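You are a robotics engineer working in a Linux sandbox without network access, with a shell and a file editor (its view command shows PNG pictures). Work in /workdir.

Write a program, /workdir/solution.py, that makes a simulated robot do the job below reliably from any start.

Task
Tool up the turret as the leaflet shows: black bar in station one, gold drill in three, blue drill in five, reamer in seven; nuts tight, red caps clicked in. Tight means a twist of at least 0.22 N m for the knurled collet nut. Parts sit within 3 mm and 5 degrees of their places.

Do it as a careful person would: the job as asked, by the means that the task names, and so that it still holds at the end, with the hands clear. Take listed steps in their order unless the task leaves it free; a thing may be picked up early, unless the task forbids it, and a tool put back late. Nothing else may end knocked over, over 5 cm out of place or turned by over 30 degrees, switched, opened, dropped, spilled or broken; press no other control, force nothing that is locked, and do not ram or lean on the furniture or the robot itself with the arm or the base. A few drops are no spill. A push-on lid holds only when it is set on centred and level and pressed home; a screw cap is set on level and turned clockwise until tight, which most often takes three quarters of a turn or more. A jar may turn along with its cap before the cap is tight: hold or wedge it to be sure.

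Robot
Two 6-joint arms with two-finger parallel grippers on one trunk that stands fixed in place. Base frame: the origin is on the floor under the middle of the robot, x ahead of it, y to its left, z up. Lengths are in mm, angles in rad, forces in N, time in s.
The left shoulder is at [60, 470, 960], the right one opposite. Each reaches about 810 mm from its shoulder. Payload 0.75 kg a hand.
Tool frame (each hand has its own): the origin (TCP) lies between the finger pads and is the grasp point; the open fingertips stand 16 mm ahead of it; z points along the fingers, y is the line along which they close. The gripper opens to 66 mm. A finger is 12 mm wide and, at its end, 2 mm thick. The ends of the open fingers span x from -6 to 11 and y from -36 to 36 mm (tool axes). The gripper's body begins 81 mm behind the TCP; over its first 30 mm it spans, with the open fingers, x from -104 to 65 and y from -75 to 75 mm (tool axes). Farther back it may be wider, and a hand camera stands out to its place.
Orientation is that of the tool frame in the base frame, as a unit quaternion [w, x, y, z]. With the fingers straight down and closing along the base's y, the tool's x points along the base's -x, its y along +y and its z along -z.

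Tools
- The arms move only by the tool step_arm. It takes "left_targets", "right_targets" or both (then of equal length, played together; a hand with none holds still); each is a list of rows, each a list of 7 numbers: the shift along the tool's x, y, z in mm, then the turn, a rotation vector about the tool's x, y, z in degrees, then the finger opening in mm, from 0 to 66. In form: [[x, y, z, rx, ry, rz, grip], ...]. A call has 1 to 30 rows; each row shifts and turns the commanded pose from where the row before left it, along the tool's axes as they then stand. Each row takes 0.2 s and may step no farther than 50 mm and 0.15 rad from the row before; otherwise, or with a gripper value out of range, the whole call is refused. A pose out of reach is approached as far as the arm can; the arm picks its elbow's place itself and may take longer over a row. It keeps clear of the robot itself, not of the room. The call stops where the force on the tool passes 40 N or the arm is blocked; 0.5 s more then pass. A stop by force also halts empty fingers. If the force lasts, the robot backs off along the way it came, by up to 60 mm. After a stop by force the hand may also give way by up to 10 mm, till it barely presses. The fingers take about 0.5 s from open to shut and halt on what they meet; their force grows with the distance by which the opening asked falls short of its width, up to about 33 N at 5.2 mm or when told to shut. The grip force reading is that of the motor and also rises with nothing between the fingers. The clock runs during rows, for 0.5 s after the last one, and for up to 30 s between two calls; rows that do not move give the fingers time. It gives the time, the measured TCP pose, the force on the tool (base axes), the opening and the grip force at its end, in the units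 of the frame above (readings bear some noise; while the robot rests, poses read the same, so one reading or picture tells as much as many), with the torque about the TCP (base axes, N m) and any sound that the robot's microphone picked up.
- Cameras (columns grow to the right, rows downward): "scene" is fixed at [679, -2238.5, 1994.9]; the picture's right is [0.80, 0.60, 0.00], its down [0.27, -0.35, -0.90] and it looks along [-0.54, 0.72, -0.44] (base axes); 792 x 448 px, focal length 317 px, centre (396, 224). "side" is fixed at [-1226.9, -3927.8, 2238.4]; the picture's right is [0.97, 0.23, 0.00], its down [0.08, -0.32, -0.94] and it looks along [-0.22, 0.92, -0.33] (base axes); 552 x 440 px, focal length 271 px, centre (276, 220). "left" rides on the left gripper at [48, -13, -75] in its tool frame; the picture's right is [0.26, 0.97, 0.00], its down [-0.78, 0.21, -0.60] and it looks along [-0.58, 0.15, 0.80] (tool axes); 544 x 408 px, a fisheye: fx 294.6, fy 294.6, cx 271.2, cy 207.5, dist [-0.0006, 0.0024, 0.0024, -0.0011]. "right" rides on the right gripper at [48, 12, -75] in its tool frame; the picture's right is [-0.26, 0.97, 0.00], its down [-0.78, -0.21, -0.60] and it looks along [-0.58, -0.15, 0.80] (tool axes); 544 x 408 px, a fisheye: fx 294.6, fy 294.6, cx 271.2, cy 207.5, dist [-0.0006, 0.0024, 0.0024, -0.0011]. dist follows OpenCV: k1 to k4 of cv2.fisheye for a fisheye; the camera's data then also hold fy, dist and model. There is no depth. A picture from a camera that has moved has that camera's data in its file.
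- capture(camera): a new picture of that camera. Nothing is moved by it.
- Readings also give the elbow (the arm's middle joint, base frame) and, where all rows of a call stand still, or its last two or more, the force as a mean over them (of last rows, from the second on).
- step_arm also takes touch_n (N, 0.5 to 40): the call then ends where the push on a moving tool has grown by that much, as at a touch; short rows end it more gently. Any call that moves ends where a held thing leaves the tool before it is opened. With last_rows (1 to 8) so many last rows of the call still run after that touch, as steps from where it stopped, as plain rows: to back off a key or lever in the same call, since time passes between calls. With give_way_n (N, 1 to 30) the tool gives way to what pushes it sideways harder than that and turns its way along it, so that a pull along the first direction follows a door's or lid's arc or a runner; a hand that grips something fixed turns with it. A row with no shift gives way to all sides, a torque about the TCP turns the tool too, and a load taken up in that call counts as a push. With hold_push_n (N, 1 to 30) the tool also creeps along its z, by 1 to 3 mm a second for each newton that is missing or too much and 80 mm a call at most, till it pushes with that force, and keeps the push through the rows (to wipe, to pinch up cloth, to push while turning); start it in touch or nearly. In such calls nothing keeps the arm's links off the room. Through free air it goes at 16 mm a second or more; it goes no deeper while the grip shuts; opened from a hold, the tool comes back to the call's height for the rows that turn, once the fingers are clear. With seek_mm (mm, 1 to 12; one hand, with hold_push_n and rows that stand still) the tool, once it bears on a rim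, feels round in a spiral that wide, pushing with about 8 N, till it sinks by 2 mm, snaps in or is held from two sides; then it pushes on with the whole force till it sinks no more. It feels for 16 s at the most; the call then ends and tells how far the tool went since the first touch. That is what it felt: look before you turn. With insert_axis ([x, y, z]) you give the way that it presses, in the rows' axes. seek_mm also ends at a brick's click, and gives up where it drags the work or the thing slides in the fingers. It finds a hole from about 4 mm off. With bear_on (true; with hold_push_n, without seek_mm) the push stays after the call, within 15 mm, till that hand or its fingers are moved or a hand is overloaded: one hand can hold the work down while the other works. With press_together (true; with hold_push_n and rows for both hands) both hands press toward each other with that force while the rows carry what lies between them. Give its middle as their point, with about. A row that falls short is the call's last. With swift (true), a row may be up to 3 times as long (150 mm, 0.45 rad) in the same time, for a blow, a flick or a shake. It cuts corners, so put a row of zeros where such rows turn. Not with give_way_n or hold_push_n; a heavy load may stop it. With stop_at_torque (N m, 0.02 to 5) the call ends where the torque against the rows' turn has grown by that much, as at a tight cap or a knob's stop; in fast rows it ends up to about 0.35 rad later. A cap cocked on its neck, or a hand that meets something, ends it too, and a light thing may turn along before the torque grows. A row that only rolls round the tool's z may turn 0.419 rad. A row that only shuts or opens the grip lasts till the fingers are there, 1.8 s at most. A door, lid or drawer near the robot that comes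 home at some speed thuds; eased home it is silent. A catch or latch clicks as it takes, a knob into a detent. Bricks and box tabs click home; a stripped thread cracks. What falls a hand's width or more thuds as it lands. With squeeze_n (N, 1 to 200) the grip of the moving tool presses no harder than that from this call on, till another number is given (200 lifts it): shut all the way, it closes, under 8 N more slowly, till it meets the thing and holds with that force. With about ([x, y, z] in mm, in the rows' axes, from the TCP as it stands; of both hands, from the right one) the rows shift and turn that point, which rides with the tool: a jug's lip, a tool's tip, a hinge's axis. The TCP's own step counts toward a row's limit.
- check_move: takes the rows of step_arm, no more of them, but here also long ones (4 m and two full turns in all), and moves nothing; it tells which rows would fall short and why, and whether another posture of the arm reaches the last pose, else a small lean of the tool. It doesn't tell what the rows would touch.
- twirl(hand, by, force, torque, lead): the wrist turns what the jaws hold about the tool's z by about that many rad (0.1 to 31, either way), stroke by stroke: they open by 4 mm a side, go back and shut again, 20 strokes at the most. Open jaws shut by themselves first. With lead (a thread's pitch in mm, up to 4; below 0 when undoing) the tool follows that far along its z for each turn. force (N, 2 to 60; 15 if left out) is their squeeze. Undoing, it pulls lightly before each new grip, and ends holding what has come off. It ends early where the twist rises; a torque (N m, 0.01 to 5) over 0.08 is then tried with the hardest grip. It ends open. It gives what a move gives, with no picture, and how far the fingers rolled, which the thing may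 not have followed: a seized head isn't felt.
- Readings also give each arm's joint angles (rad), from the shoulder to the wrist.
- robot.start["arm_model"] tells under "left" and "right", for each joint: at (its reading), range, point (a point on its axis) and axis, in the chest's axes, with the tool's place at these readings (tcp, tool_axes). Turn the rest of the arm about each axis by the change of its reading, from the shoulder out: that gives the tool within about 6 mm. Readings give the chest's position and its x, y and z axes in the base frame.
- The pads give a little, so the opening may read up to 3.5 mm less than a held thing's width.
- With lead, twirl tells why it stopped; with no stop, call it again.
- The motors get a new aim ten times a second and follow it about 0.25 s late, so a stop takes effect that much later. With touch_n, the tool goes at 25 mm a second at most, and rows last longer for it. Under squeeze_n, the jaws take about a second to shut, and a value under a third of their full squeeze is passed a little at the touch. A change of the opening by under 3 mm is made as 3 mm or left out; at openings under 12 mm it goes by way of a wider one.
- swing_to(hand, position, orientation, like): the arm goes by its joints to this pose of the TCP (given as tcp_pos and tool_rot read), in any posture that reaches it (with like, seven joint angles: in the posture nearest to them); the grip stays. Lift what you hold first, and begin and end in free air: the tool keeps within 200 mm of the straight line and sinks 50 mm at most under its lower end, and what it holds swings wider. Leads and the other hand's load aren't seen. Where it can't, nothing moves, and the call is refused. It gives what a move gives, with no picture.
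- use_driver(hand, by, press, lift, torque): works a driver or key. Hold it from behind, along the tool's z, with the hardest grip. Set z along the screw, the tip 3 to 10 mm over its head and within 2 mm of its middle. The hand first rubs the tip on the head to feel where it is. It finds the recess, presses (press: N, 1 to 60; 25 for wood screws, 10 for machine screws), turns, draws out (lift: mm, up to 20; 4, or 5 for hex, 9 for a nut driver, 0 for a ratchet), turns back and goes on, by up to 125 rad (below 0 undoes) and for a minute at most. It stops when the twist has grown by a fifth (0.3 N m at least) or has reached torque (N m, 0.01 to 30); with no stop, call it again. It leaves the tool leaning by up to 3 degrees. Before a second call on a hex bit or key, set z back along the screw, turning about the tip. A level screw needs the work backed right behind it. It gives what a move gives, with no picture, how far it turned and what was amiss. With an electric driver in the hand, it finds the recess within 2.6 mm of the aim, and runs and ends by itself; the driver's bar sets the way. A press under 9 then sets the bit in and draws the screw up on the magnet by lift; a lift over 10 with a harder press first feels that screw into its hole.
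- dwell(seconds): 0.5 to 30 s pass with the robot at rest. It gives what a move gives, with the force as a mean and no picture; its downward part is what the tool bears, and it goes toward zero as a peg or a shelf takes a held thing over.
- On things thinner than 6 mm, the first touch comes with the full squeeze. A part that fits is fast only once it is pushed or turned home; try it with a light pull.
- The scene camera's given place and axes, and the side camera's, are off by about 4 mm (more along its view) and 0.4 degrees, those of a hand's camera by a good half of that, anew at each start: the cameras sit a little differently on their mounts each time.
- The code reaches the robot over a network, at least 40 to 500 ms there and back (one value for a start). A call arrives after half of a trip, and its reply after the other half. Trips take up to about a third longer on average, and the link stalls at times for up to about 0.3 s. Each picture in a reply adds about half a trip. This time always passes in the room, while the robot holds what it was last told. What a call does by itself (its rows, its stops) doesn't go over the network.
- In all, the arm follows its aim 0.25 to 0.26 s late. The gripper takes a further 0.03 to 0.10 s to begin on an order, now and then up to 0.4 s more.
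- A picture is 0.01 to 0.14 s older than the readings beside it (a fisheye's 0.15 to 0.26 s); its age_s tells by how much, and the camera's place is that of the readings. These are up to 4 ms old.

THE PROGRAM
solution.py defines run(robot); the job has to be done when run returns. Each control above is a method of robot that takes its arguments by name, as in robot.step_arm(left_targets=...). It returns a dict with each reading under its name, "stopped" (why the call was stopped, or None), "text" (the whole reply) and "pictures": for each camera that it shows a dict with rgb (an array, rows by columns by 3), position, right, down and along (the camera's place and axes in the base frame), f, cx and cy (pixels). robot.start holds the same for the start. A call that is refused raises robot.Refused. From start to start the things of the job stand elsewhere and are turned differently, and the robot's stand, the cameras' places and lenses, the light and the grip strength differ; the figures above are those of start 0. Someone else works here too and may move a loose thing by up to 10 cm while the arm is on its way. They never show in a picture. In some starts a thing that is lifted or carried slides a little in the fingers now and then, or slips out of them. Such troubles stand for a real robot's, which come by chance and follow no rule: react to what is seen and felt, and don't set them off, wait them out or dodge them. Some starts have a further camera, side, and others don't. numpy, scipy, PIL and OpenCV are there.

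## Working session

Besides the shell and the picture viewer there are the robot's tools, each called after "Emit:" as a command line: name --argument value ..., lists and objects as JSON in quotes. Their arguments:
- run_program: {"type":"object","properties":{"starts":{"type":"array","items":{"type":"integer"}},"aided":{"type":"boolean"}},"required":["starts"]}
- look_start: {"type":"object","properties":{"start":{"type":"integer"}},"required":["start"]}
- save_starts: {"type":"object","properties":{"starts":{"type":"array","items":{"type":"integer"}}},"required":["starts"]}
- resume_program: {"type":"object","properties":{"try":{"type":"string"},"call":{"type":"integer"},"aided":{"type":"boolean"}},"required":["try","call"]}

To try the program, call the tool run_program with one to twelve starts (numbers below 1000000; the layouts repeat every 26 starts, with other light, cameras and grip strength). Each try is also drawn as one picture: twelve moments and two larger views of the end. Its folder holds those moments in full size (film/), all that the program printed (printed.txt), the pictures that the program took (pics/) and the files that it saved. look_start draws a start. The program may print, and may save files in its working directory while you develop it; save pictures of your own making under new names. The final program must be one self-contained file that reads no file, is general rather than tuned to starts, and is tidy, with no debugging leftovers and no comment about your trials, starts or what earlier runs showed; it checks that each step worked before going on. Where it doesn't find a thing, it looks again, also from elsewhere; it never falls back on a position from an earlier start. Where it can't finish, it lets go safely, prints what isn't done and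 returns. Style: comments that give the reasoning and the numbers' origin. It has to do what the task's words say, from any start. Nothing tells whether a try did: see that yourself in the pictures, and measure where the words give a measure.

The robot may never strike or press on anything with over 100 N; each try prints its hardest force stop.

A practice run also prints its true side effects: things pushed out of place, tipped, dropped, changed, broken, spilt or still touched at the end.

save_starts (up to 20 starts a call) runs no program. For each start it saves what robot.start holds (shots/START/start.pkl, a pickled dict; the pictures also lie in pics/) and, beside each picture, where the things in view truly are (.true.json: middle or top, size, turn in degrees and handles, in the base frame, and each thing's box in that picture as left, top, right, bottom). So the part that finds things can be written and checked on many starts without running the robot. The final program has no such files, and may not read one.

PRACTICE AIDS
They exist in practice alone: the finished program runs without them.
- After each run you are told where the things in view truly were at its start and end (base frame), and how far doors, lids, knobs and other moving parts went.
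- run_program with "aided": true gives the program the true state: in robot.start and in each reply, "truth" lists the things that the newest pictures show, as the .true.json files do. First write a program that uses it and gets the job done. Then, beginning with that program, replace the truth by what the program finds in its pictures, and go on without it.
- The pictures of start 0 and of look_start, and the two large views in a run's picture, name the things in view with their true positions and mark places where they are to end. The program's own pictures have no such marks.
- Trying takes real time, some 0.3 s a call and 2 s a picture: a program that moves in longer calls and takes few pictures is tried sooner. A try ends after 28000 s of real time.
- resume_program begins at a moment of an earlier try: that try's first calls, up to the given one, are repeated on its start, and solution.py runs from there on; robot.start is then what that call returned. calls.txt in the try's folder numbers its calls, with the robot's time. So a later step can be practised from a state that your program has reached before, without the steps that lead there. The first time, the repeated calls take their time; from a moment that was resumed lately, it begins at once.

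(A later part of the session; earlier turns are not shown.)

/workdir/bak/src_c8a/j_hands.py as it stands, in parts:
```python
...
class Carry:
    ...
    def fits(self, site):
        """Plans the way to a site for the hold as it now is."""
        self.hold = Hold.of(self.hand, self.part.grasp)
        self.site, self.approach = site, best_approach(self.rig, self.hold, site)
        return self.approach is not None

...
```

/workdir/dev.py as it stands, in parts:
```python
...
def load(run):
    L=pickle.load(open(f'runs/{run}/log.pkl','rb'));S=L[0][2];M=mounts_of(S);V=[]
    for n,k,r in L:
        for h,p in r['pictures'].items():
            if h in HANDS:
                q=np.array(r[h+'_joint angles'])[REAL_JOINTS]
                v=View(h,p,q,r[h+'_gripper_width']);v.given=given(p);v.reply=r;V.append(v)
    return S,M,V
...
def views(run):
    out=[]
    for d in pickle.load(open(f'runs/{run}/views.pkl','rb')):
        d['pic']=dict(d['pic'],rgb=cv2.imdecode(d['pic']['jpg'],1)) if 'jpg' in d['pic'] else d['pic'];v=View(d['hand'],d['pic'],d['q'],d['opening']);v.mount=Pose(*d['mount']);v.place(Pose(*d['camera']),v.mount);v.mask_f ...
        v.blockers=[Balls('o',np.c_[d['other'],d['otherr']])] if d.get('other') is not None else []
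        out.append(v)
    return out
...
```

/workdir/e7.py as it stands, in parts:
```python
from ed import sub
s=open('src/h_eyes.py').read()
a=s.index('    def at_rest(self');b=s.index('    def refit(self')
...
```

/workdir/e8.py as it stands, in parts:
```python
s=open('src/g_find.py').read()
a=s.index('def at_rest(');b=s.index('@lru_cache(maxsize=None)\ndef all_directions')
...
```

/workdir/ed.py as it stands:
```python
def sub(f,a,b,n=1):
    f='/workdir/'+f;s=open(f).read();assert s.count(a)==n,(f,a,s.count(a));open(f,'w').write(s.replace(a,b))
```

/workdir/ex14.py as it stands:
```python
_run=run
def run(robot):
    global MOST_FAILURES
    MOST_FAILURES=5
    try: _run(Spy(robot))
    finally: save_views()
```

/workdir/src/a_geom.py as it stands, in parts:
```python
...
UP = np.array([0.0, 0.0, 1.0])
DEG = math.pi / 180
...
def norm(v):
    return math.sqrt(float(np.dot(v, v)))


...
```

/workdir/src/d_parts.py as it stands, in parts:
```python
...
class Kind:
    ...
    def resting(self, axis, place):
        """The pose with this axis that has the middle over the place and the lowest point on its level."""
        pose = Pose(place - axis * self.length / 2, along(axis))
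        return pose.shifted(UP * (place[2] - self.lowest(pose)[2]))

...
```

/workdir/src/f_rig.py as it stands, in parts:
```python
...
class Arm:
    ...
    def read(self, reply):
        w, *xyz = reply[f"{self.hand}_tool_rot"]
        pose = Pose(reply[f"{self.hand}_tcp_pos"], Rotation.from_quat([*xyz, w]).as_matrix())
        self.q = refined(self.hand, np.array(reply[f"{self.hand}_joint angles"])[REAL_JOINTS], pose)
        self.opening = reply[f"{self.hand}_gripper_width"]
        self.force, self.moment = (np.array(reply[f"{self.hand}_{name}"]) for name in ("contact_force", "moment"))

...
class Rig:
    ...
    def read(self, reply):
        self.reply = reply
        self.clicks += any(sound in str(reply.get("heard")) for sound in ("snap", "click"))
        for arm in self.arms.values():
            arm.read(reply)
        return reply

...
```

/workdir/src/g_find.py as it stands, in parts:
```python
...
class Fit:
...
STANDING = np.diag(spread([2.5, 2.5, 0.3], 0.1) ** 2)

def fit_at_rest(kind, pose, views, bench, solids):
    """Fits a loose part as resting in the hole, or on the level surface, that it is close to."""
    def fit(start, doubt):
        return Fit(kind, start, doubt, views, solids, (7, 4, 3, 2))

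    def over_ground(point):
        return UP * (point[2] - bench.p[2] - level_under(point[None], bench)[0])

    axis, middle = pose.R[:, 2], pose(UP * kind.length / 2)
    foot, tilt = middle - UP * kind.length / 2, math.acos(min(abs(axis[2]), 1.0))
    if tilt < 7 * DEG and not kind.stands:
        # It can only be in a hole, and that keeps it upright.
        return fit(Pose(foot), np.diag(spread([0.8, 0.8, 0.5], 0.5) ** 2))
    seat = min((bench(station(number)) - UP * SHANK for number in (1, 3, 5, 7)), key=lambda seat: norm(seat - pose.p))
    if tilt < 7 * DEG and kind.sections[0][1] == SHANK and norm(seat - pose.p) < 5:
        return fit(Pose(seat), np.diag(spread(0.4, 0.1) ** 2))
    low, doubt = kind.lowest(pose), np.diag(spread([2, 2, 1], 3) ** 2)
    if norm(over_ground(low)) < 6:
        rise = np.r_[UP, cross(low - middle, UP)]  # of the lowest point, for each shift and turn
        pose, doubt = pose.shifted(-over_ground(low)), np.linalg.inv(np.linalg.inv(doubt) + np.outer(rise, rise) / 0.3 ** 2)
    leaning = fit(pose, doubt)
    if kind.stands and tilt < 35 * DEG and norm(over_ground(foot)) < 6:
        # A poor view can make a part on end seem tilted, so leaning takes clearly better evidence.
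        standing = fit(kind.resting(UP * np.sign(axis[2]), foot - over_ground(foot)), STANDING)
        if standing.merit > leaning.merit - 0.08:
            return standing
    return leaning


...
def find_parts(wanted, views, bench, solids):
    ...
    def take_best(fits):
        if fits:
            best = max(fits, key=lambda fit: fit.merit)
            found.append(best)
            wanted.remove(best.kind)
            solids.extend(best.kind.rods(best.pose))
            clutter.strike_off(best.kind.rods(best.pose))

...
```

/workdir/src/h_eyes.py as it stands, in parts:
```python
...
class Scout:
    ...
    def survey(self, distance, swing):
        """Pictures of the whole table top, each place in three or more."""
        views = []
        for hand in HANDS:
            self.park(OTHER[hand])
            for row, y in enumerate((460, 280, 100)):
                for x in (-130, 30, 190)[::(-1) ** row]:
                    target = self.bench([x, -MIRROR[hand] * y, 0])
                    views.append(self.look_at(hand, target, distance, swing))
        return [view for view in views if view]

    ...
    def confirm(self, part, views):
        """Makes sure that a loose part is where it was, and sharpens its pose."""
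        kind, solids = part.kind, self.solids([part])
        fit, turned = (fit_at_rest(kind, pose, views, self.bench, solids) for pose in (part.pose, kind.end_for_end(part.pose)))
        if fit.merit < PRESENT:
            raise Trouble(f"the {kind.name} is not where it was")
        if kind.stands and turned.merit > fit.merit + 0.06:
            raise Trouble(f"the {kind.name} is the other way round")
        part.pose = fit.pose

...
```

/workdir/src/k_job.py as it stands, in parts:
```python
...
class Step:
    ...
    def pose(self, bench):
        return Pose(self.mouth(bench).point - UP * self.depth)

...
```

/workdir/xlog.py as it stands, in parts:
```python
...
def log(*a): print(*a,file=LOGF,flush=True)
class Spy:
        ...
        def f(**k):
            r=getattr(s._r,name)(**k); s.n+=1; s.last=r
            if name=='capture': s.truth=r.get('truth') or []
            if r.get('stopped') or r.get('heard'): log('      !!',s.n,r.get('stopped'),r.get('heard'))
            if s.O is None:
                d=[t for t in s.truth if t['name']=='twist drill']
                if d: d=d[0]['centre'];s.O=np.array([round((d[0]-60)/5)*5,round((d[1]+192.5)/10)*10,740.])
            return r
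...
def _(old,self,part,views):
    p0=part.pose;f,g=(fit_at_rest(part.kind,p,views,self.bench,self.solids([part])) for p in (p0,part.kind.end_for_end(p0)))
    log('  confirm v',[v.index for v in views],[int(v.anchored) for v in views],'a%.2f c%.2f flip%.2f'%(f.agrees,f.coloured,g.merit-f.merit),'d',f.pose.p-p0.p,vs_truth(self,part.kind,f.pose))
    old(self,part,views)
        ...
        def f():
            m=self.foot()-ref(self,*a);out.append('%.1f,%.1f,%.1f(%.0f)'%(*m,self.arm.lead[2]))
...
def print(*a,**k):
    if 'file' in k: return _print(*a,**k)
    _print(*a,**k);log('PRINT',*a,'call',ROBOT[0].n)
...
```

```bash
cd /workdir && cat > e9.py <<'E'
from ed import sub
sub('src/g_find.py','''    leaning = fit(pose, doubt)
    if kind.stands and tilt < 35 * DEG and norm(over_ground(foot)) < 6:
        # A poor view can make a part on end seem tilted, so leaning takes clearly better evidence.
        standing = fit(kind.resting(UP * np.sign(axis[2]), foot - over_ground(foot)), STANDING)
        if standing.merit > leaning.merit - 0.08:
            return standing
    return leaning
''','''    fits = [fit(pose, doubt)]
    if kind.stands and tilt < 35 * DEG and norm(over_ground(foot)) < 6:
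        fits.append(fit(kind.resting(UP * np.sign(axis[2]), foot - over_ground(foot)), STANDING))
    return max(fits, key=credit)
''')
sub('src/g_find.py','''def fit_at_rest(''','''def credit(fit):
    """The merit of a loose part's fit. A poor view can make it seem to lean, so that takes better evidence."""
    return fit.merit - 0.1 * (math.cos(55 * DEG) < abs(fit.pose.R[2, 2]) < math.cos(0.5 * DEG))


def fit_at_rest(''')
sub('src/g_find.py','best = max(fits, key=lambda fit: fit.merit)','best = max(fits, key=credit)')
sub('src/h_eyes.py','turned.merit > fit.merit + 0.06','credit(turned) > credit(fit) + 0.06')
sub('xlog.py','g.merit-f.merit','credit(g)-credit(f)')
E
python3 e9.py; ulimit -v 3000000; python3 t83.py 057_start154 057_start145 057_start137 | grep new | cut -c1-200 & python3 t83.py 058_start180 057_start143 058_start157 | grep new | cut -c1-200; wait; python3 t83.py 057_start145 | cut -c1-400
```

```text
057_start154 new 18 mean 0.6 []
057_start145 new 18 mean 0.6 []
057_start137 new 18 mean 0.6 []
058_start180 new 18 mean 0.7 []
057_start143 new 18 mean 0.6 []
058_start157 new 18 mean 0.7 [(1.9, 4, 'red cap')]
057_start145 old 18 mean 0.8 [(3.7, 13, 'spring collet')]
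057_start145 new 18 mean 0.6 []
[([594.0, 67.0, 759.0], 0), ([291.0, -247.0, 759.0], 0)]
[(array([594.,  66., 759.]), array([0., 0., 1.])), (array([ 294., -246.,  761.]), array([-0.22, -0.05,  0.97]))]
[(array([594.,  66., 759.]), array([ 0., -0.,  1.])), (array([ 291., -247.,  759.]), array([-0., -0.,  1.]))]
5 [0. 0. 1.] [593.6  66.2 758.8] 0.71 564
5 [-0. -0. -1.] [594.1  68.8 759. ] 0.6 425
1 [0. 0. 1.] [ 290.9 -246.8  759. ] 0.61 138
1 [-0. -0. -1.] [ 293.4 -248.4  759. ] 0.48 81
spot [595.  66. 774.] 5 [(array([594.,  67., 758.]), 0, 0.67)]
spot [ 283. -246.  774.] 1 [(array([ 290., -247.,  761.]), 2, 0.65)]
spot [ 283. -246.  774.] 1 [(array([ 294., -246.,  760.]), 13, 0.7), (array([ 290., -247.,  761.]), 2, 0.65), (array([ 294., -244.,  761.]), 17, 0.6), (array([ 297., -249.,  762.]), 155, 0.64), (array([ 295., -251.,  761.]), 20, 0.59), (array([ 294., -257.,  761.]), 32, 0.45)]
```

```bash
cd /workdir && python3 - <<'E'
from ed import sub
sub('src/h_eyes.py','(-130, 30, 190)','(-155, 20, 190)')
E
python3 build.py state.py xlog.py exdrop.py ex14.py
```

```text
(no output)
```

Emit:
run_program --starts '[182,187,190,193,196,198]' --aided true

```text
start 182: the program ran to its end; ended at 2869 s after 1643 calls; force stops 0; side effects: none; picture: runs/061_start182/film.png
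truly, at the start (base frame, mm): boring holder middle [600.0, 212.0, 775.0], turned -49.0 degrees; reducing sleeve middle [688.0, -347.0, 759.0], turned 176.0 degrees; boring holder middle [310.0, 165.0, 775.0], turned 46.0 degrees; reducing sleeve middle [286.0, -203.0, 759.0], turned -85.0 degrees; collet holder middle [322.0, 278.0, 778.0], turned 54.0 degrees; spring collet middle [284.0, -406.0, 759.0], turned -131.0 degrees; collet holder middle [572.0, 109.0, 785.0], turned 149.0 degrees; spring collet middle [279.0, -319.0, 759.0], turned -157.0 degrees; twist drill middle [505.0, -272.0, 801.0], turned -90.0 degrees; boring bar middle [505.0, -327.0, 794.0], turned -90.0 degrees; reamer middle [505.0, -382.0, 796.0], turned -90.0 degrees; short spot drill middle [505.0, -437.0, 785.0], turned -90.0 degrees; knurled collet nut middle [279.0, -115.0, 753.0], turned 59.0 degrees; knurled collet nut middle [276.0, -12.0, 753.0], turned 45.0 degrees; blanking cap middle [590.0, -180.0, 754.0], turned -126.0 degrees; blanking cap middle [553.0, -493.0, 754.0], turned -125.0 degrees
truly, at the end (base frame, mm): boring holder middle [362.0, -79.0, 801.0], turned -57.0 degrees; reducing sleeve middle [362.0, -79.0, 827.0], turned 125.0 degrees; boring holder middle [528.0, -80.0, 801.0], turned 23.0 degrees; reducing sleeve middle [528.0, -80.0, 827.0], turned 122.0 degrees; collet holder middle [445.0, -163.0, 804.0], turned -25.0 degrees; collet holder middle [445.0, 3.0, 804.0], turned 111.0 degrees; twist drill middle [446.0, -163.0, 872.0], turned -147.0 degrees; boring bar middle [362.0, -79.0, 855.0], turned -76.0 degrees; reamer middle [445.0, 2.0, 867.0], turned 149.0 degrees; short spot drill middle [544.0, -260.0, 746.0], turned 17.0 degrees; knurled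 collet nut middle [445.0, -163.0, 845.0], turned 96.0 degrees; knurled collet nut middle [445.0, 3.0, 845.0], turned 56.0 degrees; blanking cap middle [504.0, -138.0, 802.0], turned -115.0 degrees; blanking cap middle [386.0, -139.0, 802.0], turned -50.0 degrees; blanking cap middle [386.0, -21.0, 802.0], turned 58.0 degrees; blanking cap middle [504.0, -21.0, 802.0], turned -96.0 degrees
At the reamer of station 7: forced drop.
At the gold drill of station 3: forced drop.
At the boring holder of station 5: forced drop.
At the reducing sleeve of station 1: forced drop.
At the reducing sleeve of station 1: there is no way to fetch it.
At the blue drill of station 5: forced drop.
At the blue drill of station 5: there is no way to fetch it.
At the blue drill of station 5: there is no way to fetch it.
At the blue drill of station 5: there is no way to fetch it.
At the black bar of station 1: forced drop.
At the blue drill of station 5: there is no way to fetch it.
Not done: the blue drill of station 5.

start 187: the program ran to its end; ended at 3145 s after 1586 calls; force stops 0; side effects: none; picture: runs/061_start187/film.png
truly, at the start (base frame, mm): boring holder middle [723.0, 285.0, 775.0], turned -117.0 degrees; reducing sleeve middle [335.0, 65.0, 759.0], turned -153.0 degrees; boring holder middle [372.0, 406.0, 775.0], turned 56.0 degrees; reducing sleeve middle [624.0, -130.0, 759.0], turned -112.0 degrees; collet holder middle [545.0, 376.0, 778.0], turned -31.0 degrees; spring collet middle [510.0, -208.0, 759.0], turned 59.0 degrees; collet holder middle [572.0, 159.0, 778.0], turned 113.0 degrees; spring collet middle [745.0, -263.0, 759.0], turned 124.0 degrees; twist drill middle [555.0, -173.0, 801.0], turned -90.0 degrees; boring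 bar middle [555.0, -227.0, 794.0], turned -90.0 degrees; reamer middle [555.0, -282.0, 796.0], turned -90.0 degrees; knurled collet nut middle [375.0, 148.0, 753.0], turned 26.0 degrees; knurled collet nut middle [343.0, 287.0, 753.0], turned 116.0 degrees; blanking cap middle [636.0, -287.0, 754.0], turned -25.0 degrees; blanking cap middle [333.0, -434.0, 754.0], turned 115.0 degrees; blanking cap middle [349.0, -105.0, 754.0], turned 37.0 degrees
truly, at the end (base frame, mm): boring holder middle [412.0, 20.0, 801.0], turned 63.0 degrees; reducing sleeve middle [578.0, 20.0, 827.0], turned 139.0 degrees; boring holder middle [578.0, 20.0, 801.0], turned 169.0 degrees; reducing sleeve middle [413.0, 20.0, 827.0], turned -89.0 degrees; collet holder middle [495.0, -63.0, 804.0], turned -155.0 degrees; spring collet middle [495.0, 103.0, 835.0], turned 142.0 degrees; collet holder middle [495.0, 103.0, 804.0], turned 112.0 degrees; spring collet middle [495.0, -63.0, 835.0], turned -172.0 degrees; twist drill middle [495.0, -63.0, 872.0], turned -162.0 degrees; boring bar middle [412.0, 20.0, 855.0], turned -142.0 degrees; reamer middle [495.0, 103.0, 867.0], turned -89.0 degrees; short spot drill middle [578.0, 20.0, 846.0], turned -13.0 degrees; knurled collet nut middle [495.0, 103.0, 845.0], turned -104.0 degrees; blanking cap middle [554.0, 79.0, 802.0], turned -121.0 degrees; blanking cap middle [554.0, -39.0, 802.0], turned 113.0 degrees; blanking cap middle [436.0, -39.0, 802.0], turned -65.0 degrees
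At the red cap of station 4: forced drop.
At the gold drill of station 3: forced drop.
At the collet nut of station 3: forced drop.
At the collet nut of station 3: the left arm was stopped in row 7 (left hand): the held thing left the tool; the commanded pose is now the measured one.
At the collet nut of station 3: the left arm was stopped in row 4 (left hand): the held thing left the tool; the commanded pose is now the measured one.
At the collet nut of station 3: the collet nut is the other way round.
At the boring holder of station 1: forced drop.
At the boring holder of station 1: the left arm was stopped in row 2 (left hand): the held thing left the tool; the commanded pose is now the measured one.
At the blue drill of station 5: forced drop.
At the blue drill of station 5: the blue drill is not where it was.
At the collet nut of station 3: the collet nut is the other way round.
Not done: the collet nut of station 3.

start 190: the program ran to its end; ended at 2869 s after 1482 calls; force stops 0; side effects: none; picture: runs/061_start190/film.png
truly, at the start (base frame, mm): boring holder middle [618.0, 421.0, 775.0], turned -55.0 degrees; reducing sleeve middle [426.0, -24.0, 759.0], turned -73.0 degrees; boring holder middle [586.0, 157.0, 775.0], turned 95.0 degrees; reducing sleeve middle [621.0, 94.0, 759.0], turned -108.0 degrees; collet holder middle [410.0, 468.0, 778.0], turned 118.0 degrees; collet holder middle [313.0, 297.0, 778.0], turned 130.0 degrees; spring collet middle [272.0, -213.0, 759.0], turned -70.0 degrees; twist drill middle [505.0, -73.0, 801.0], turned -90.0 degrees; boring bar middle [505.0, -127.0, 794.0], turned -90.0 degrees; reamer middle [505.0, -182.0, 796.0], turned -90.0 degrees; short spot drill middle [505.0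, -238.0, 785.0], turned -90.0 degrees; knurled collet nut middle [511.0, 499.0, 753.0], turned -34.0 degrees; knurled collet nut middle [299.0, 380.0, 753.0], turned -53.0 degrees; blanking cap middle [298.0, 93.0, 754.0], turned 161.0 degrees; blanking cap middle [273.0, -9.0, 754.0], turned 179.0 degrees; blanking cap middle [339.0, -340.0, 754.0], turned 149.0 degrees
truly, at the end (base frame, mm): boring holder middle [528.0, 120.0, 801.0], turned -79.0 degrees; reducing sleeve middle [362.0, 119.0, 827.0], turned -80.0 degrees; boring holder middle [362.0, 120.0, 801.0], turned -115.0 degrees; reducing sleeve middle [527.0, 120.0, 827.0], turned -126.0 degrees; collet holder middle [445.0, 37.0, 804.0], turned 175.0 degrees; spring collet middle [461.0, -80.0, 751.0], turned -167.0 degrees; collet holder middle [445.0, 203.0, 804.0], turned 128.0 degrees; spring collet middle [445.0, 203.0, 835.0], turned -120.0 degrees; twist drill middle [505.0, -73.0, 801.0], turned -90.0 degrees; boring bar middle [362.0, 120.0, 855.0], turned -114.0 degrees; reamer middle [517.0, -190.0, 779.0], turned 44.0 degrees; short spot drill middle [527.0, 120.0, 846.0], turned -93.0 degrees; blanking cap middle [386.0, 179.0, 802.0], turned -60.0 degrees; blanking cap middle [504.0, 61.0, 802.0], turned -98.0 degrees; blanking cap middle [386.0, 61.0, 802.0], turned 48.0 degrees; blanking cap middle [504.0, 179.0, 802.0], turned 179.0 degrees
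At the spring collet of station 3: forced drop.
At the spring collet of station 3: there is no way to fetch it.
At the spring collet of station 3: there is no way to fetch it.
At the spring collet of station 3: there is no way to fetch it.
At the reamer of station 7: forced drop.
At the reamer of station 7: there is no way to fetch it.
At the reamer of station 7: there is no way to fetch it.
At the reamer of station 7: there is no way to fetch it.
At the blue drill of station 5: forced drop.
At the spring collet of station 3: there is no way to fetch it.
At the reamer of station 7: there is no way to fetch it.
Not done: the spring collet of station 3; the reamer of station 7; the gold drill of station 3; the collet nut of station 7; the collet nut of station 3.

start 193: the program ran to its end; ended at 2630 s after 1482 calls; force stops 0; side effects: none; picture: runs/061_start193/film.png
truly, at the start (base frame, mm): boring holder middle [348.0, 386.0, 775.0], turned -138.0 degrees; reducing sleeve middle [574.0, -162.0, 759.0], turned -91.0 degrees; boring holder middle [463.0, 383.0, 775.0], turned 170.0 degrees; reducing sleeve middle [654.0, -368.0, 759.0], turned -54.0 degrees; collet holder middle [626.0, 316.0, 778.0], turned -60.0 degrees; spring collet middle [353.0, -486.0, 759.0], turned -95.0 degrees; collet holder middle [456.0, 163.0, 778.0], turned 170.0 degrees; spring collet middle [466.0, -347.0, 759.0], turned 39.0 degrees; twist drill middle [505.0, -173.0, 801.0], turned -90.0 degrees; boring bar middle [505.0, -227.0, 794.0], turned -90.0 degrees; reamer middle [505.0, -282.0, 796.0], turned -90.0 degrees; knurled collet nut middle [356.0, 214.0, 753.0], turned 145.0 degrees; knurled collet nut middle [274.0, 130.0, 753.0], turned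 85.0 degrees; blanking cap middle [580.0, -56.0, 754.0], turned -122.0 degrees; blanking cap middle [290.0, -46.0, 754.0], turned 49.0 degrees; blanking cap middle [280.0, -319.0, 754.0], turned -167.0 degrees
truly, at the end (base frame, mm): boring holder middle [362.0, 20.0, 801.0], turned -38.0 degrees; reducing sleeve middle [362.0, 19.0, 827.0], turned -8.0 degrees; boring holder middle [528.0, 20.0, 801.0], turned -77.0 degrees; reducing sleeve middle [528.0, 20.0, 827.0], turned -48.0 degrees; collet holder middle [445.0, -63.0, 804.0], turned -71.0 degrees; spring collet middle [454.0, -24.0, 821.0], turned 128.0 degrees; collet holder middle [445.0, 103.0, 804.0], turned 79.0 degrees; spring collet middle [445.0, 102.0, 835.0], turned 80.0 degrees; twist drill middle [505.0, -173.0, 801.0], turned -90.0 degrees; boring bar middle [362.0, 19.0, 855.0], turned -151.0 degrees; reamer middle [445.0, 102.0, 867.0], turned -166.0 degrees; short spot drill middle [474.0, -33.0, 810.0], turned -176.0 degrees; knurled collet nut middle [356.0, 214.0, 753.0], turned 145.0 degrees; knurled collet nut middle [445.0, 103.0, 845.0], turned 135.0 degrees; blanking cap middle [386.0, 79.0, 802.0], turned -120.0 degrees; blanking cap middle [386.0, -39.0, 802.0], turned -96.0 degrees
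At the spring collet of station 7: forced drop.
At the spring collet of station 3: there is no way to fetch it.
At the spring collet of station 3: there is no way to fetch it.
At the spring collet of station 3: there is no way to fetch it.
At the spring collet of station 3: there is no way to fetch it.
At the blue drill of station 5: forced drop.
At the blue drill of station 5: there is no way to fetch it.
At the blue drill of station 5: there is no way to fetch it.
At the blue drill of station 5: there is no way to fetch it.
At the black bar of station 1: it is not seen in its seat.
At the spring collet of station 3: a spring collet has been moved.
At the blue drill of station 5: there is no way to fetch it.
Not done: the spring collet of station 3; the gold drill of station 3; the collet nut of station 3; the blue drill of station 5.

start 196: the program ran to its end; ended at 4566 s after 2163 calls; force stops 0; side effects: none; picture: runs/061_start196/film.png
truly, at the start (base frame, mm): boring holder middle [435.0, 285.0, 775.0], turned -149.0 degrees; reducing sleeve middle [347.0, -126.0, 759.0], turned 26.0 degrees; boring holder middle [497.0, 61.0, 775.0], turned -17.0 degrees; reducing sleeve middle [621.0, -186.0, 759.0], turned 74.0 degrees; collet holder middle [683.0, 208.0, 778.0], turned -89.0 degrees; spring collet middle [305.0, -354.0, 759.0], turned -139.0 degrees; collet holder middle [564.0, 271.0, 778.0], turned -21.0 degrees; spring collet middle [318.0, -425.0, 759.0], turned 56.0 degrees; twist drill middle [555.0, -273.0, 801.0], turned -90.0 degrees; boring bar middle [555.0, -327.0, 794.0], turned -90.0 degrees; knurled collet nut middle [364.0, 191.0, 753.0], turned 18.0 degrees; knurled collet nut middle [396.0, 56.0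, 753.0], turned 112.0 degrees; blanking cap middle [332.0, -204.0, 754.0], turned -106.0 degrees; blanking cap middle [615.0, -315.0, 754.0], turned 129.0 degrees
truly, at the end (base frame, mm): boring holder middle [505.0, -290.0, 763.0], turned 152.0 degrees; reducing sleeve middle [544.0, -106.0, 815.0], turned 138.0 degrees; boring holder middle [578.0, -80.0, 801.0], turned -35.0 degrees; reducing sleeve middle [578.0, -80.0, 827.0], turned 64.0 degrees; collet holder middle [495.0, -163.0, 804.0], turned 118.0 degrees; spring collet middle [495.0, 3.0, 835.0], turned 122.0 degrees; collet holder middle [495.0, 3.0, 804.0], turned 45.0 degrees; spring collet middle [463.0, -21.0, 813.0], turned -115.0 degrees; twist drill middle [555.0, -273.0, 801.0], turned -90.0 degrees; boring bar middle [555.0, -327.0, 794.0], turned -90.0 degrees; reamer middle [466.0, -333.0, 768.0], turned -107.0 degrees; short spot drill middle [506.0, -191.0, 746.0], turned -96.0 degrees; knurled collet nut middle [364.0, 191.0, 753.0], turned 18.0 degrees; knurled collet nut middle [396.0, 56.0, 753.0], turned 112.0 degrees; blanking cap middle [436.0, -21.0, 802.0], turned -155.0 degrees; blanking cap middle [436.0, -139.0, 802.0], turned 131.0 degrees
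At the red cap of station 2: forced drop.
At the red cap of station 6: a reducing sleeve has been moved.
At the red cap of station 8: the red cap is not where it was.
At the spring collet of station 7: forced drop.
At the spring collet of station 3: there is no way to fetch it.
At the spring collet of station 3: there is no way to fetch it.
At the spring collet of station 3: there is no way to fetch it.
At the spring collet of station 3: there is no way to fetch it.
At the reamer of station 7: forced drop.
At the reamer of station 7: the fingers did not close on the reamer.
At the reamer of station 7: there is no way to fetch it.
At the reamer of station 7: there is no way to fetch it.
At the boring holder of station 5: forced drop.
At the boring holder of station 1: there is no way to fetch it.
At the boring holder of station 1: there is no way to fetch it.
At the boring holder of station 1: there is no way to fetch it.
At the boring holder of station 1: there is no way to fetch it.
At the reducing sleeve of station 5: forced drop.
At the blue drill of station 5: forced drop.
At the blue drill of station 5: there is no way to fetch it.
At the blue drill of station 5: there is no way to fetch it.
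At the blue drill of station 5: there is no way to fetch it.
At the spring collet of station 3: there is no way to fetch it.
At the reamer of station 7: there is no way to fetch it.
At the boring holder of station 1: there is no way to fetch it.
At the blue drill of station 5: there is no way to fetch it.
Not done: the spring collet of station 3; the reamer of station 7; the gold drill of station 3; the collet nut of station 7; the collet nut of station 3; the boring holder of station 1; the reducing sleeve of station 1; the blue drill of station 5; the black bar of station 1.

start 198: the program ran to its end; ended at 5244 s after 2215 calls; force stops 0; side effects: boring holder on the floor; picture: runs/061_start198/film.png
truly, at the start (base frame, mm): boring holder middle [548.0, 337.0, 775.0], turned -157.0 degrees; reducing sleeve middle [461.0, -422.0, 759.0], turned -56.0 degrees; boring holder middle [592.0, 241.0, 775.0], turned 41.0 degrees; reducing sleeve middle [616.0, -353.0, 759.0], turned 103.0 degrees; collet holder middle [523.0, 102.0, 778.0], turned -31.0 degrees; spring collet middle [605.0, -237.0, 759.0], turned 8.0 degrees; collet holder middle [284.0, 183.0, 778.0], turned -111.0 degrees; spring collet middle [587.0, -159.0, 759.0], turned 164.0 degrees; twist drill middle [505.0, -222.0, 801.0], turned -90.0 degrees; boring bar middle [505.0, -277.0, 794.0], turned -90.0 degrees; reamer middle [505.0, -332.0, 796.0], turned -90.0 degrees; short spot drill middle [505.0, -387.0, 785.0], turned -90.0 degrees; knurled collet nut middle [281.0, 43.0, 753.0], turned 19.0 degrees; knurled collet nut middle [433.0, 378.0, 753.0], turned 5.0 degrees; blanking cap middle [301.0, -144.0, 754.0], turned -56.0 degrees; blanking cap middle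 [689.0, -357.0, 754.0], turned -61.0 degrees
truly, at the end (base frame, mm): boring holder middle [528.0, -30.0, 801.0], turned -75.0 degrees; reducing sleeve middle [474.0, -178.0, 753.0], turned -24.0 degrees; reducing sleeve middle [529.0, -30.0, 827.0], turned 19.0 degrees; collet holder middle [445.0, -113.0, 804.0], turned 13.0 degrees; spring collet middle [429.0, -80.0, 821.0], turned -46.0 degrees; collet holder middle [445.0, 53.0, 804.0], turned 11.0 degrees; spring collet middle [445.0, 53.0, 835.0], turned 151.0 degrees; twist drill middle [436.0, -219.0, 774.0], turned 111.0 degrees; boring bar middle [505.0, -277.0, 794.0], turned -90.0 degrees; reamer middle [159.0, -66.0, 52.0], turned 130.0 degrees; short spot drill middle [470.0, -276.0, 746.0], turned 0.0 degrees; knurled collet nut middle [281.0, 43.0, 753.0], turned 19.0 degrees; blanking cap middle [504.0, -88.0, 802.0], turned 34.0 degrees; blanking cap middle [501.0, -93.0, 830.0], turned -43.0 degrees; blanking cap middle [504.0, 29.0, 802.0], turned 120.0 degrees; blanking cap middle [386.0, -89.0, 802.0], turned -69.0 degrees
At the red cap of station 2: a red cap has been moved.
At the red cap of station 6: forced drop.
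At the red cap of station 8: there is no way to fetch it.
At the red cap of station 8: there is no way to fetch it.
At the red cap of station 8: there is no way to fetch it.
At the red cap of station 8: there is no way to fetch it.
At the spring collet of station 7: forced drop.
At the spring collet of station 3: there is no way to fetch it.
At the spring collet of station 3: there is no way to fetch it.
At the spring collet of station 3: there is no way to fetch it.
At the spring collet of station 3: forced drop.
At the reamer of station 7: forced drop.
At the reamer of station 7: there is no way to fetch it.
At the reamer of station 7: there is no way to fetch it.
At the reamer of station 7: there is no way to fetch it.
At the boring holder of station 1: forced drop.
At the boring holder of station 1: there is no way to fetch it.
At the boring holder of station 1: there is no way to fetch it.
At the boring holder of station 1: there is no way to fetch it.
At the reducing sleeve of station 5: forced drop.
At the blue drill of station 5: forced drop.
At the blue drill of station 5: there is no way to fetch it.
At the blue drill of station 5: there is no way to fetch it.
At the blue drill of station 5: there is no way to fetch it.
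At the red cap of station 8: there is no way to fetch it.
At the spring collet of station 3: there is no way to fetch it.
At the reamer of station 7: there is no way to fetch it.
At the boring holder of station 1: there is no way to fetch it.
At the blue drill of station 5: there is no way to fetch it.
Not done: the red cap of station 8; the spring collet of station 3; the reamer of station 7; the gold drill of station 3; the collet nut of station 7; the collet nut of station 3; the boring holder of station 1; the reducing sleeve of station 1; the blue drill of station 5; the black bar of station 1.
```

```bash
cd /workdir && cat > t85.py <<'E'
# list drops with outcome
import re,sys,glob,pickle
import numpy as np
NM={'boring holder':'boring holder','collet holder':'collet holder','reducing sleeve':'reducing sleeve','spring collet':'spring collet','collet nut':'knurled collet nut','red cap':'blanking cap','gold drill':'twist drill','black bar':'boring bar','reamer':'reamer','blue drill':'short spot drill'}
for d in sorted(glob.glob(f'runs/{sys.argv[1]}*')):
    L=open(d+'/log.txt').read().split('\n');V=pickle.load(open(d+'/views.pkl','rb'));O=V[-1]['O'];print(d,O)
    for i,l in enumerate(L):
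        if l.startswith('TAKE'): kind=next(k for k in NM if l.startswith('TAKE '+k));c0=int(re.search(r'call (\d+)',l)[1])
        if l.startswith('DROP') or ('!!' in l and 'held thing left' in l):
            j=next(k for k in range(i,len(L)) if L[k].startswith('STOCK'));c1=int(L[j].split()[-1])
            cd=int(next(L[k] for k in range(i,len(L)) if L[k].startswith('PRINT')).split()[-1])
            before={tuple(t['centre']) for v in V if v['call']<=c0 for t in v['truth'] if t['name']==NM[kind]}
            after={tuple(t['centre']):t['tilt'] for v in V if cd+6<v['call']<=c1 for t in v['truth'] if t['name']==NM[kind]}
            new=[(tuple(int(x) for x in np.array(p)-O),t) for p,t in after.items() if all(np.linalg.norm(np.subtract(p,b))>2 for b in before)][-1:]
            nxt=next((L[k] for k in range(j+1,len(L)) if L[k].startswith(('PRINT',' AT'))),'')
            st=next(L[k] for k in range(j,len(L)) if L[k].startswith('STATE')).split()[1]
            odd=re.findall(r"\('%s', array\(\[([^\]]*)\]\), (\d+)\)"%kind,L[j]);miss=re.search(r'missing (\[.*?\])',L[j])[1]
            print(' ','S'+st,kind,re.sub(r'\s+',' ',l[l.index('row'):]) if l.startswith('DROP') else 'NATURAL','->',new,'| found',[(re.sub(r'[ .]','',a),b) for a,b in odd],miss if kind in miss else '','|','ok' if nxt.startswith(' AT') else nxt.split(': ')[1][:40])
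E
python3 t85.py 061
```

```text
runs/061_start182 [445. -80. 740.]
  S9 reamer row 4 [ 59.5 -283. 141. ] -> [] | found []  | ok
  S11 gold drill row 18 [ 23.7 -114.3 153.4] -> [((158, -155, 6), 90)] | found [('160,-167,5', '101')]  | ok
  S15 boring holder row 14 [-39.6 10. 125.4] -> [((-61, 21, 97), 0)] | found []  | ok
  S19 reducing sleeve row 18 [-81.9 -2.6 118.4] -> [((-60, -37, 82), 48)] | found [('-57,-36,85', '154')]  | there is no way to fetch it. call 1268
  S22 blue drill row 23 [ 56.5 -77.3 129.5] -> [((99, -180, 6), 90)] | found [('98,-179,6', '90')]  | there is no way to fetch it. call 1400
  S26 black bar row 11 [ -4.7 -206.7 104.4] -> [((-51, -134, 6), 90)] | found [('-51,-135,7', '91')]  | ok
runs/061_start187 [495.  20. 740.]
  S2 red cap row 15 [ -14.4 -142.5 78.1] -> [((-44, -197, 22), 0)] | found []  | ok
  S11 gold drill row 6 [ -0.9 -85.1 138.7] -> [((0, -154, 6), 90)] | found [('14,-153,8', '92')]  | ok
  S14 collet nut row 11 [-60.8 35.8 205.3] -> [((-144, 344, 21), 90)] | found [('-144,344,21', '91')]  | the left arm was stopped in row 7 (left 
  S15 collet nut NATURAL -> [((-90, 309, 21), 90)] | found [('-90,309,21', '91')]  | the left arm was stopped in row 4 (left 
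  S16 collet nut NATURAL -> [((-131, 320, 13), 180)] | found []  | the collet nut is the other way round. c
  S19 boring holder row 2 [188. 240.2 59.8] -> [((158, 227, 35), 180)] | found [('158,227,35', '180')]  | the left arm was stopped in row 2 (left 
  S20 boring holder NATURAL -> [((-172, 119, 23), 90)] | found [('-172,119,23', '89')]  | ok
  S24 blue drill row 11 [ -18.2 -194.2 153.6] -> [((97, -141, 6), 90)] | found [('101,-139,6', '91')]  | the blue drill is not where it was. call
runs/061_start190 [445. 120. 740.]
  S8 spring collet row 10 [ 16.8 -149.7 148.7] -> [((16, -200, 11), 83)] | found [('17,-200,12', '81')]  | there is no way to fetch it. call 367
  S12 reamer row 3 [ 55.6 -265.6 141.2] -> [((72, -310, 39), 90)] | found [('245,-143,8', '92')]  | there is no way to fetch it. call 756
  S20 blue drill row 23 [ 82.2 -36.1 124. ] -> [((175, 93, 6), 90)] | found [('175,92,6', '89')]  | ok
runs/061_start193 [445.  20. 740.]
  S7 spring collet row 21 [ 7.7 40.7 110.2] -> [((12, -44, 81), 180)] | found [('12,-44,81', '180')]  | ok
  S19 blue drill row 13 [ 54.8 -50.3 127.6] -> [((29, -53, 70), 87)] | found [('29,-57,70', '93')]  | there is no way to fetch it. call 1143
runs/061_start196 [495. -80. 740.]
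  S1 red cap row 2 [ -95.2 -149.9 62.7] -> [((-75, -150, 14), 180)] | found [('-75,-150,14', '180')]  | ok
  S10 spring collet row 19 [ 2.2 75.3 110.4] -> [((-32, 59, 73), 83)] | found [('386,-55,13', '77')]  | ok
  S16 reamer row 8 [ 1.9 -111.3 120.6] -> [((-29, -253, 28), 90)] | found [('224,-301,47', '150')]  | the fingers did not close on the reamer.
  S20 boring holder row 13 [ -0.9 -103.5 143.5] -> [((10, -210, 23), 74)] | found [('11,-210,22', '74')]  | ok
  S26 reducing sleeve row 25 [ 82. 11.2 117.5] -> [((49, -26, 75), 82)] | found [('49,-25,75', '80')]  | ok
  S28 blue drill row 9 [ -15.6 -159.5 120.5] -> [((11, -111, 6), 90)] | found [] ['blue drill'] | there is no way to fetch it. call 1732
runs/061_start198 [445. -30. 740.]
  S4 red cap row 12 [ 60.4 -18. 102.1] -> [((56, -63, 90), 0)] | found [] ['red cap'] | ok
  S12 spring collet row 11 [ 13.1 40.2 127.6] -> [((-16, -50, 81), 180)] | found [('-16,-51,81', '180')]  | ok
  S17 gold drill row 1 [ 36.9 -168.9 71.4] -> [((-2, -208, 34), 97)] | found [('22,-199,37', '80')]  | forced drop. call 829
  S18 reamer row 11 [ -42.6 -117.3 124.4] -> [((-281, -47, -688), 90)] | found [] ['red cap', 'spring collet', 'gold drill', 'reamer'] | there is no way to fetch it. call 938
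  S23 boring holder row 13 [-79.3 29.8 95.3] -> [((473, 217, -717), 90)] | found [] ['red cap', 'boring holder'] | there is no way to fetch it. call 1246
  S27 reducing sleeve row 15 [ 1.5 -174.7 99.8] -> [((29, -148, 13), 82)] | found [('29,-148,13', '79')]  | ok
  S29 blue drill row 7 [ -17.2 -261.3 63.8] -> [((25, -246, 6), 90)] | found [('25,-247,6', '90')]  | there is no way to fetch it. call 1676
```

```bash
cd /workdir && for f in runs/0[3-6][0-9]_start*/log.txt; do s=${f#*start}; s=${s%/*}; awk -v F="${f:5:12} L$((s%26))" '/^TAKE/{k=$2" "$3" "$4" "$6" "$7} /^ PUT/{p=1;next} p&&/^  look/{match($0,/dax [0-9.]+/);d=substr($0,RSTART+4,RLENGTH-4)+0; match($0,/dfoot \[[^]]*\]/); t=substr($0,RSTART+7,RLENGTH-8); n=split(t,a," "); m=sqrt(a[1]^2+a[2]^2+a[3]^2); if(d>4.5||m>3.5) printf "%s %s [%s] %.0fdeg\n",F,k,t,d; p=0}' $f; done | sort -k2,2 -s | awk '{print}' | head -70; grep -B6 "held thing left" runs/061_start187/log.txt | cut -c1-170
```

```text
061_start182 L0 gold drill right 90 h52 [-1.5 10.3 -8.8] 11deg
061_start182 L0 black bar right -90 h52 [ 2.9  0.8 -2.1] 0deg
041_start114 L10 red cap right 50 h26 [-0.6 -0.7 -4.1] 0deg
041_start118 L14 collet holder left 40 h65 [-2.5 -0.1 -5.4] 2deg
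041_start119 L15 gold drill right 30 h52 [-3.8 -3.7 -0.2] 5deg
041_start120 L16 red cap left 30 h26 [ 0.6 -1.1 -3.8] 2deg
041_start120 L16 spring collet right 30 h36 [ 0.3  0.6 -3.9] 5deg
057_start147 L17 gold drill right 20 h52 [-3.4 -1.2 -0.1] 3deg
057_start149 L19 collet holder left 50 h65 [ 8.  -6.2 -0.6] 8deg
057_start149 L19 gold drill right 20 h52 [-5.3 -3.4  0.5] 5deg
058_start176 L20 red cap left 30 h26 [-0.   0.1 -4.1] 0deg
039_start22/ L22 boring holder right 30 h54 [-0.2  0.7 -3.6] 1deg
057_start153 L23 reamer right lean h52 spin [-1.2 -0.4  0.5] 5deg
058_start180 L24 boring holder left 140 h19 [-0.2  1.4  7.2] 20deg
057_start155 L25 gold drill right 20 h52 [ 1.1 -4.5 -0.8] 3deg
058_start181 L25 reamer right lean h52 spin [ -0.4   1.  -15.5] 1deg
058_start181 L25 boring holder right 40 h54 [ 0.6  0.7 -4.1] 1deg
050_start107 L3 chuck with the left lean [ 0.2 -0.3 -5.7] 2deg
058_start159 L3 boring holder left 50 h67 [ 25.3 -13.3   3.9] 25deg
036_start4/l L4 collet holder left 60 h65 [ 8.1 -7.4  0.8] 10deg
041_start109 L5 boring holder left 30 h67 [ 5.7 -2.3 -0.6] 6deg
041_start109 L5 boring holder left 30 h67 [-1.6  1.5 -2.9] 1deg
058_start161 L5 red cap right 20 h26 [-0.7 -0.2 -7.2] 2deg
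058_start161 L5 red cap left 20 h26 [-0.4  0.1 -4.4] 1deg
036_start8/l L8 collet holder left 30 h65 [-0.2  0.2 -5.9] 0deg
061_start190 L8 reamer right lean h74 spin [-0.4 -4.6  0.7] 3deg
   lower None -0.4,-0.4,0.7(0) -0.8,-0.2,0.2(-2) -0.8,-0.4,-0.0(-5) F [-4.5  2.1  7.9] lead [ 0.2  0.  -5.3] call 860
ASIDE True
TAKE collet nut left lean 80 h15 spin 335 open 58 cost 2.6 [-131.7  340.9   21.3] lift 22.0 call 864 t 1663.4
  confirm v [159, 160] [1, 0] a0.73 c1.00 flip-0.11 d [-0.2  0.1 -0.4] T[ 0.3 -0.4  0.1] t90/90 y75
  look v161(free) a0.69 n146 dfoot [-0.   0.1 -0.7] dax 0.8 corr [-0.  0.  0.] T[ 0.3 -0.7  0.1] t90/89 y75
 PUT [  0.3 -83.5  98.2] spin 345 cost 2.4 lift 112.0 w 40.3 call 880
      !! 881 stopped in row 7 (left hand): the held thing left the tool; the commanded pose is now the measured one None
PRINT At the collet nut of station 3: the left arm was stopped in row 7 (left hand): the held thing left the tool; the commanded pose is now the measured one. call 881
--
STATE 15 call 922 t 1771.8
DO the collet nut of station 3 3 f 2
TAKE collet nut left lean 50 h23 spin 345 open 58 cost 2.4 [-77.2 309.4  21.5] lift 22.0 call 922 t 1771.8
  confirm v [180, 181] [1, 0] a0.70 c1.00 flip-0.20 d [-0.2  0.1 -0.5] T[ 0.3 -0.1  0.1] t90/90 y92
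  look v182(free) a0.73 n116 dfoot [ 1.9  0.  -0.1] dax 0.3 corr [0. 0. 0.] T[0.9 0.6 0.1] t90/90 y92
 PUT [  0.3 -83.5  98.2] spin 280 cost 0.8 lift 112.0 w 41.4 call 937
      !! 938 stopped in row 4 (left hand): the held thing left the tool; the commanded pose is now the measured one None
PRINT At the collet nut of station 3: the left arm was stopped in row 4 (left hand): the held thing left the tool; the commanded pose is now the measured one. call 938
--
 PUT [-197.5   89.7   22.8] spin 0 cost 0.4 lift 22.0 w 19.4 call 1131
  look v249(free) a0.63 n78 dfoot [-0.4 -0.5  0.4] dax 0.4 corr [-0. -0.  0.] T[ 0.4 -0.7  0.1] t90/91 y150
   feel_down True -1.2,-1.4,22.5(0) -0.7,-1.4,18.1(-1) -0.5,-1.0,13.2(-0) -0.7,-0.7,8.2(1) -0.9,-0.5,5.4(0) -0.8,-0.1,3.0(-0) -0.7,0.0,0.8(-0) F [-0.6  0.7  0.2] lead [0.
   lower None -0.7,0.0,0.8(0) -0.5,0.1,0.6(-3) -0.5,0.1,0.4(-6) F [-3.1  5.8  8. ] lead [-0.1 -0.1 -5.7] call 1143
TAKE boring holder left lean 60 h54 spin 0 open 62 cost 0.7 [-197.5   89.7   22.8] lift 22.0 call 1147 t 2263.0
  confirm v [250, 251] [1, 0] a0.71 c1.00 flip-0.69 d [ 0.9 -2.1 -0.2] T[-0.3  0.3  0.1] t90/89 y149
      !! 1161 stopped in row 2 (left hand): the held thing left the tool; the commanded pose is now the measured one None
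PRINT At the boring holder of station 1: the left arm was stopped in row 2 (left hand): the held thing left the tool; the commanded pose is now the measured one. call 116
```

```bash
cd /workdir && wc -l src/*.py && ls && ls runs | tail -20
```

```text
   265 src/a_geom.py
   242 src/b_vision.py
   219 src/c_bench.py
   132 src/d_parts.py
   135 src/e_room.py
   286 src/f_rig.py
   306 src/g_find.py
   211 src/h_eyes.py
   287 src/i_plan.py
   417 src/j_hands.py
   336 src/k_job.py
  2836 total
ba.pkl
ba.py
bak
base.py
build.py
cal0.pkl
cam.py
dev.py
dry.py
e1.py
e2.py
e3.py
e4.py
e5.py
e6.py
e7.py
e8.py
e9.py
ed.py
ex1.py
ex10.py
ex11.py
ex12.py
ex13.py
ex14.py
ex15.py
ex16.py
ex17.py
ex18.py
ex19.py
ex2.py
ex20.py
ex21.py
ex3.py
ex4.py
ex5.py
ex6.py
ex7.py
ex8.py
ex80.py
ex9.py
exdrop.py
exhead.py
exjam.py
exnut.py
exres.py
exsag.py
exwedge.py
fing.pkl
fing.py
fing2.py
fit0.py
log.txt
mont.py
mos.py
nom.pkl
off.py
pics
plot.py
pnp0.pkl
pnp0.py
res.sh
resarg.py
runs
shots
solution.py
src
start0
state.py
t1.py
t10.py
t11.py
t12.py
t13.py
t14.py
t15.py
t16.py
t17.py
t18.py
t19.py
t2.py
t20.py
t21.py
t22.py
t23.py
t24.py
t25.py
t26.py
t27.py
t28.py
t29.py
t3.py
t30.py
t31.py
t32.py
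t33.py
t35.py
t4.py
t40.py
t41.py
t42.py
t43.py
t44.py
t45.py
t46.py
t47.py
t48.py
t49.py
t5.py
t50.py
t51.py
t52.py
t53.py
t54.py
t55.py
t6.py
t60.py
t61.py
t62.py
t63.py
t64.py
t7.py
t70.py
t71.py
t72.py
t73.py
t74.py
t75.py
t76.py
t8.py
t80.py
t81.py
t82.py
t83.py
t84.py
t85.py
t9.py
tab.py
v
why.py
xlog.py
058_start156
058_start157
058_start158
058_start159
058_start161
058_start165
058_start166
058_start175
058_start176
058_start178
058_start180
058_start181
059_start158
060_start158
061_start182
061_start187
061_start190
061_start193
061_start196
061_start198
```

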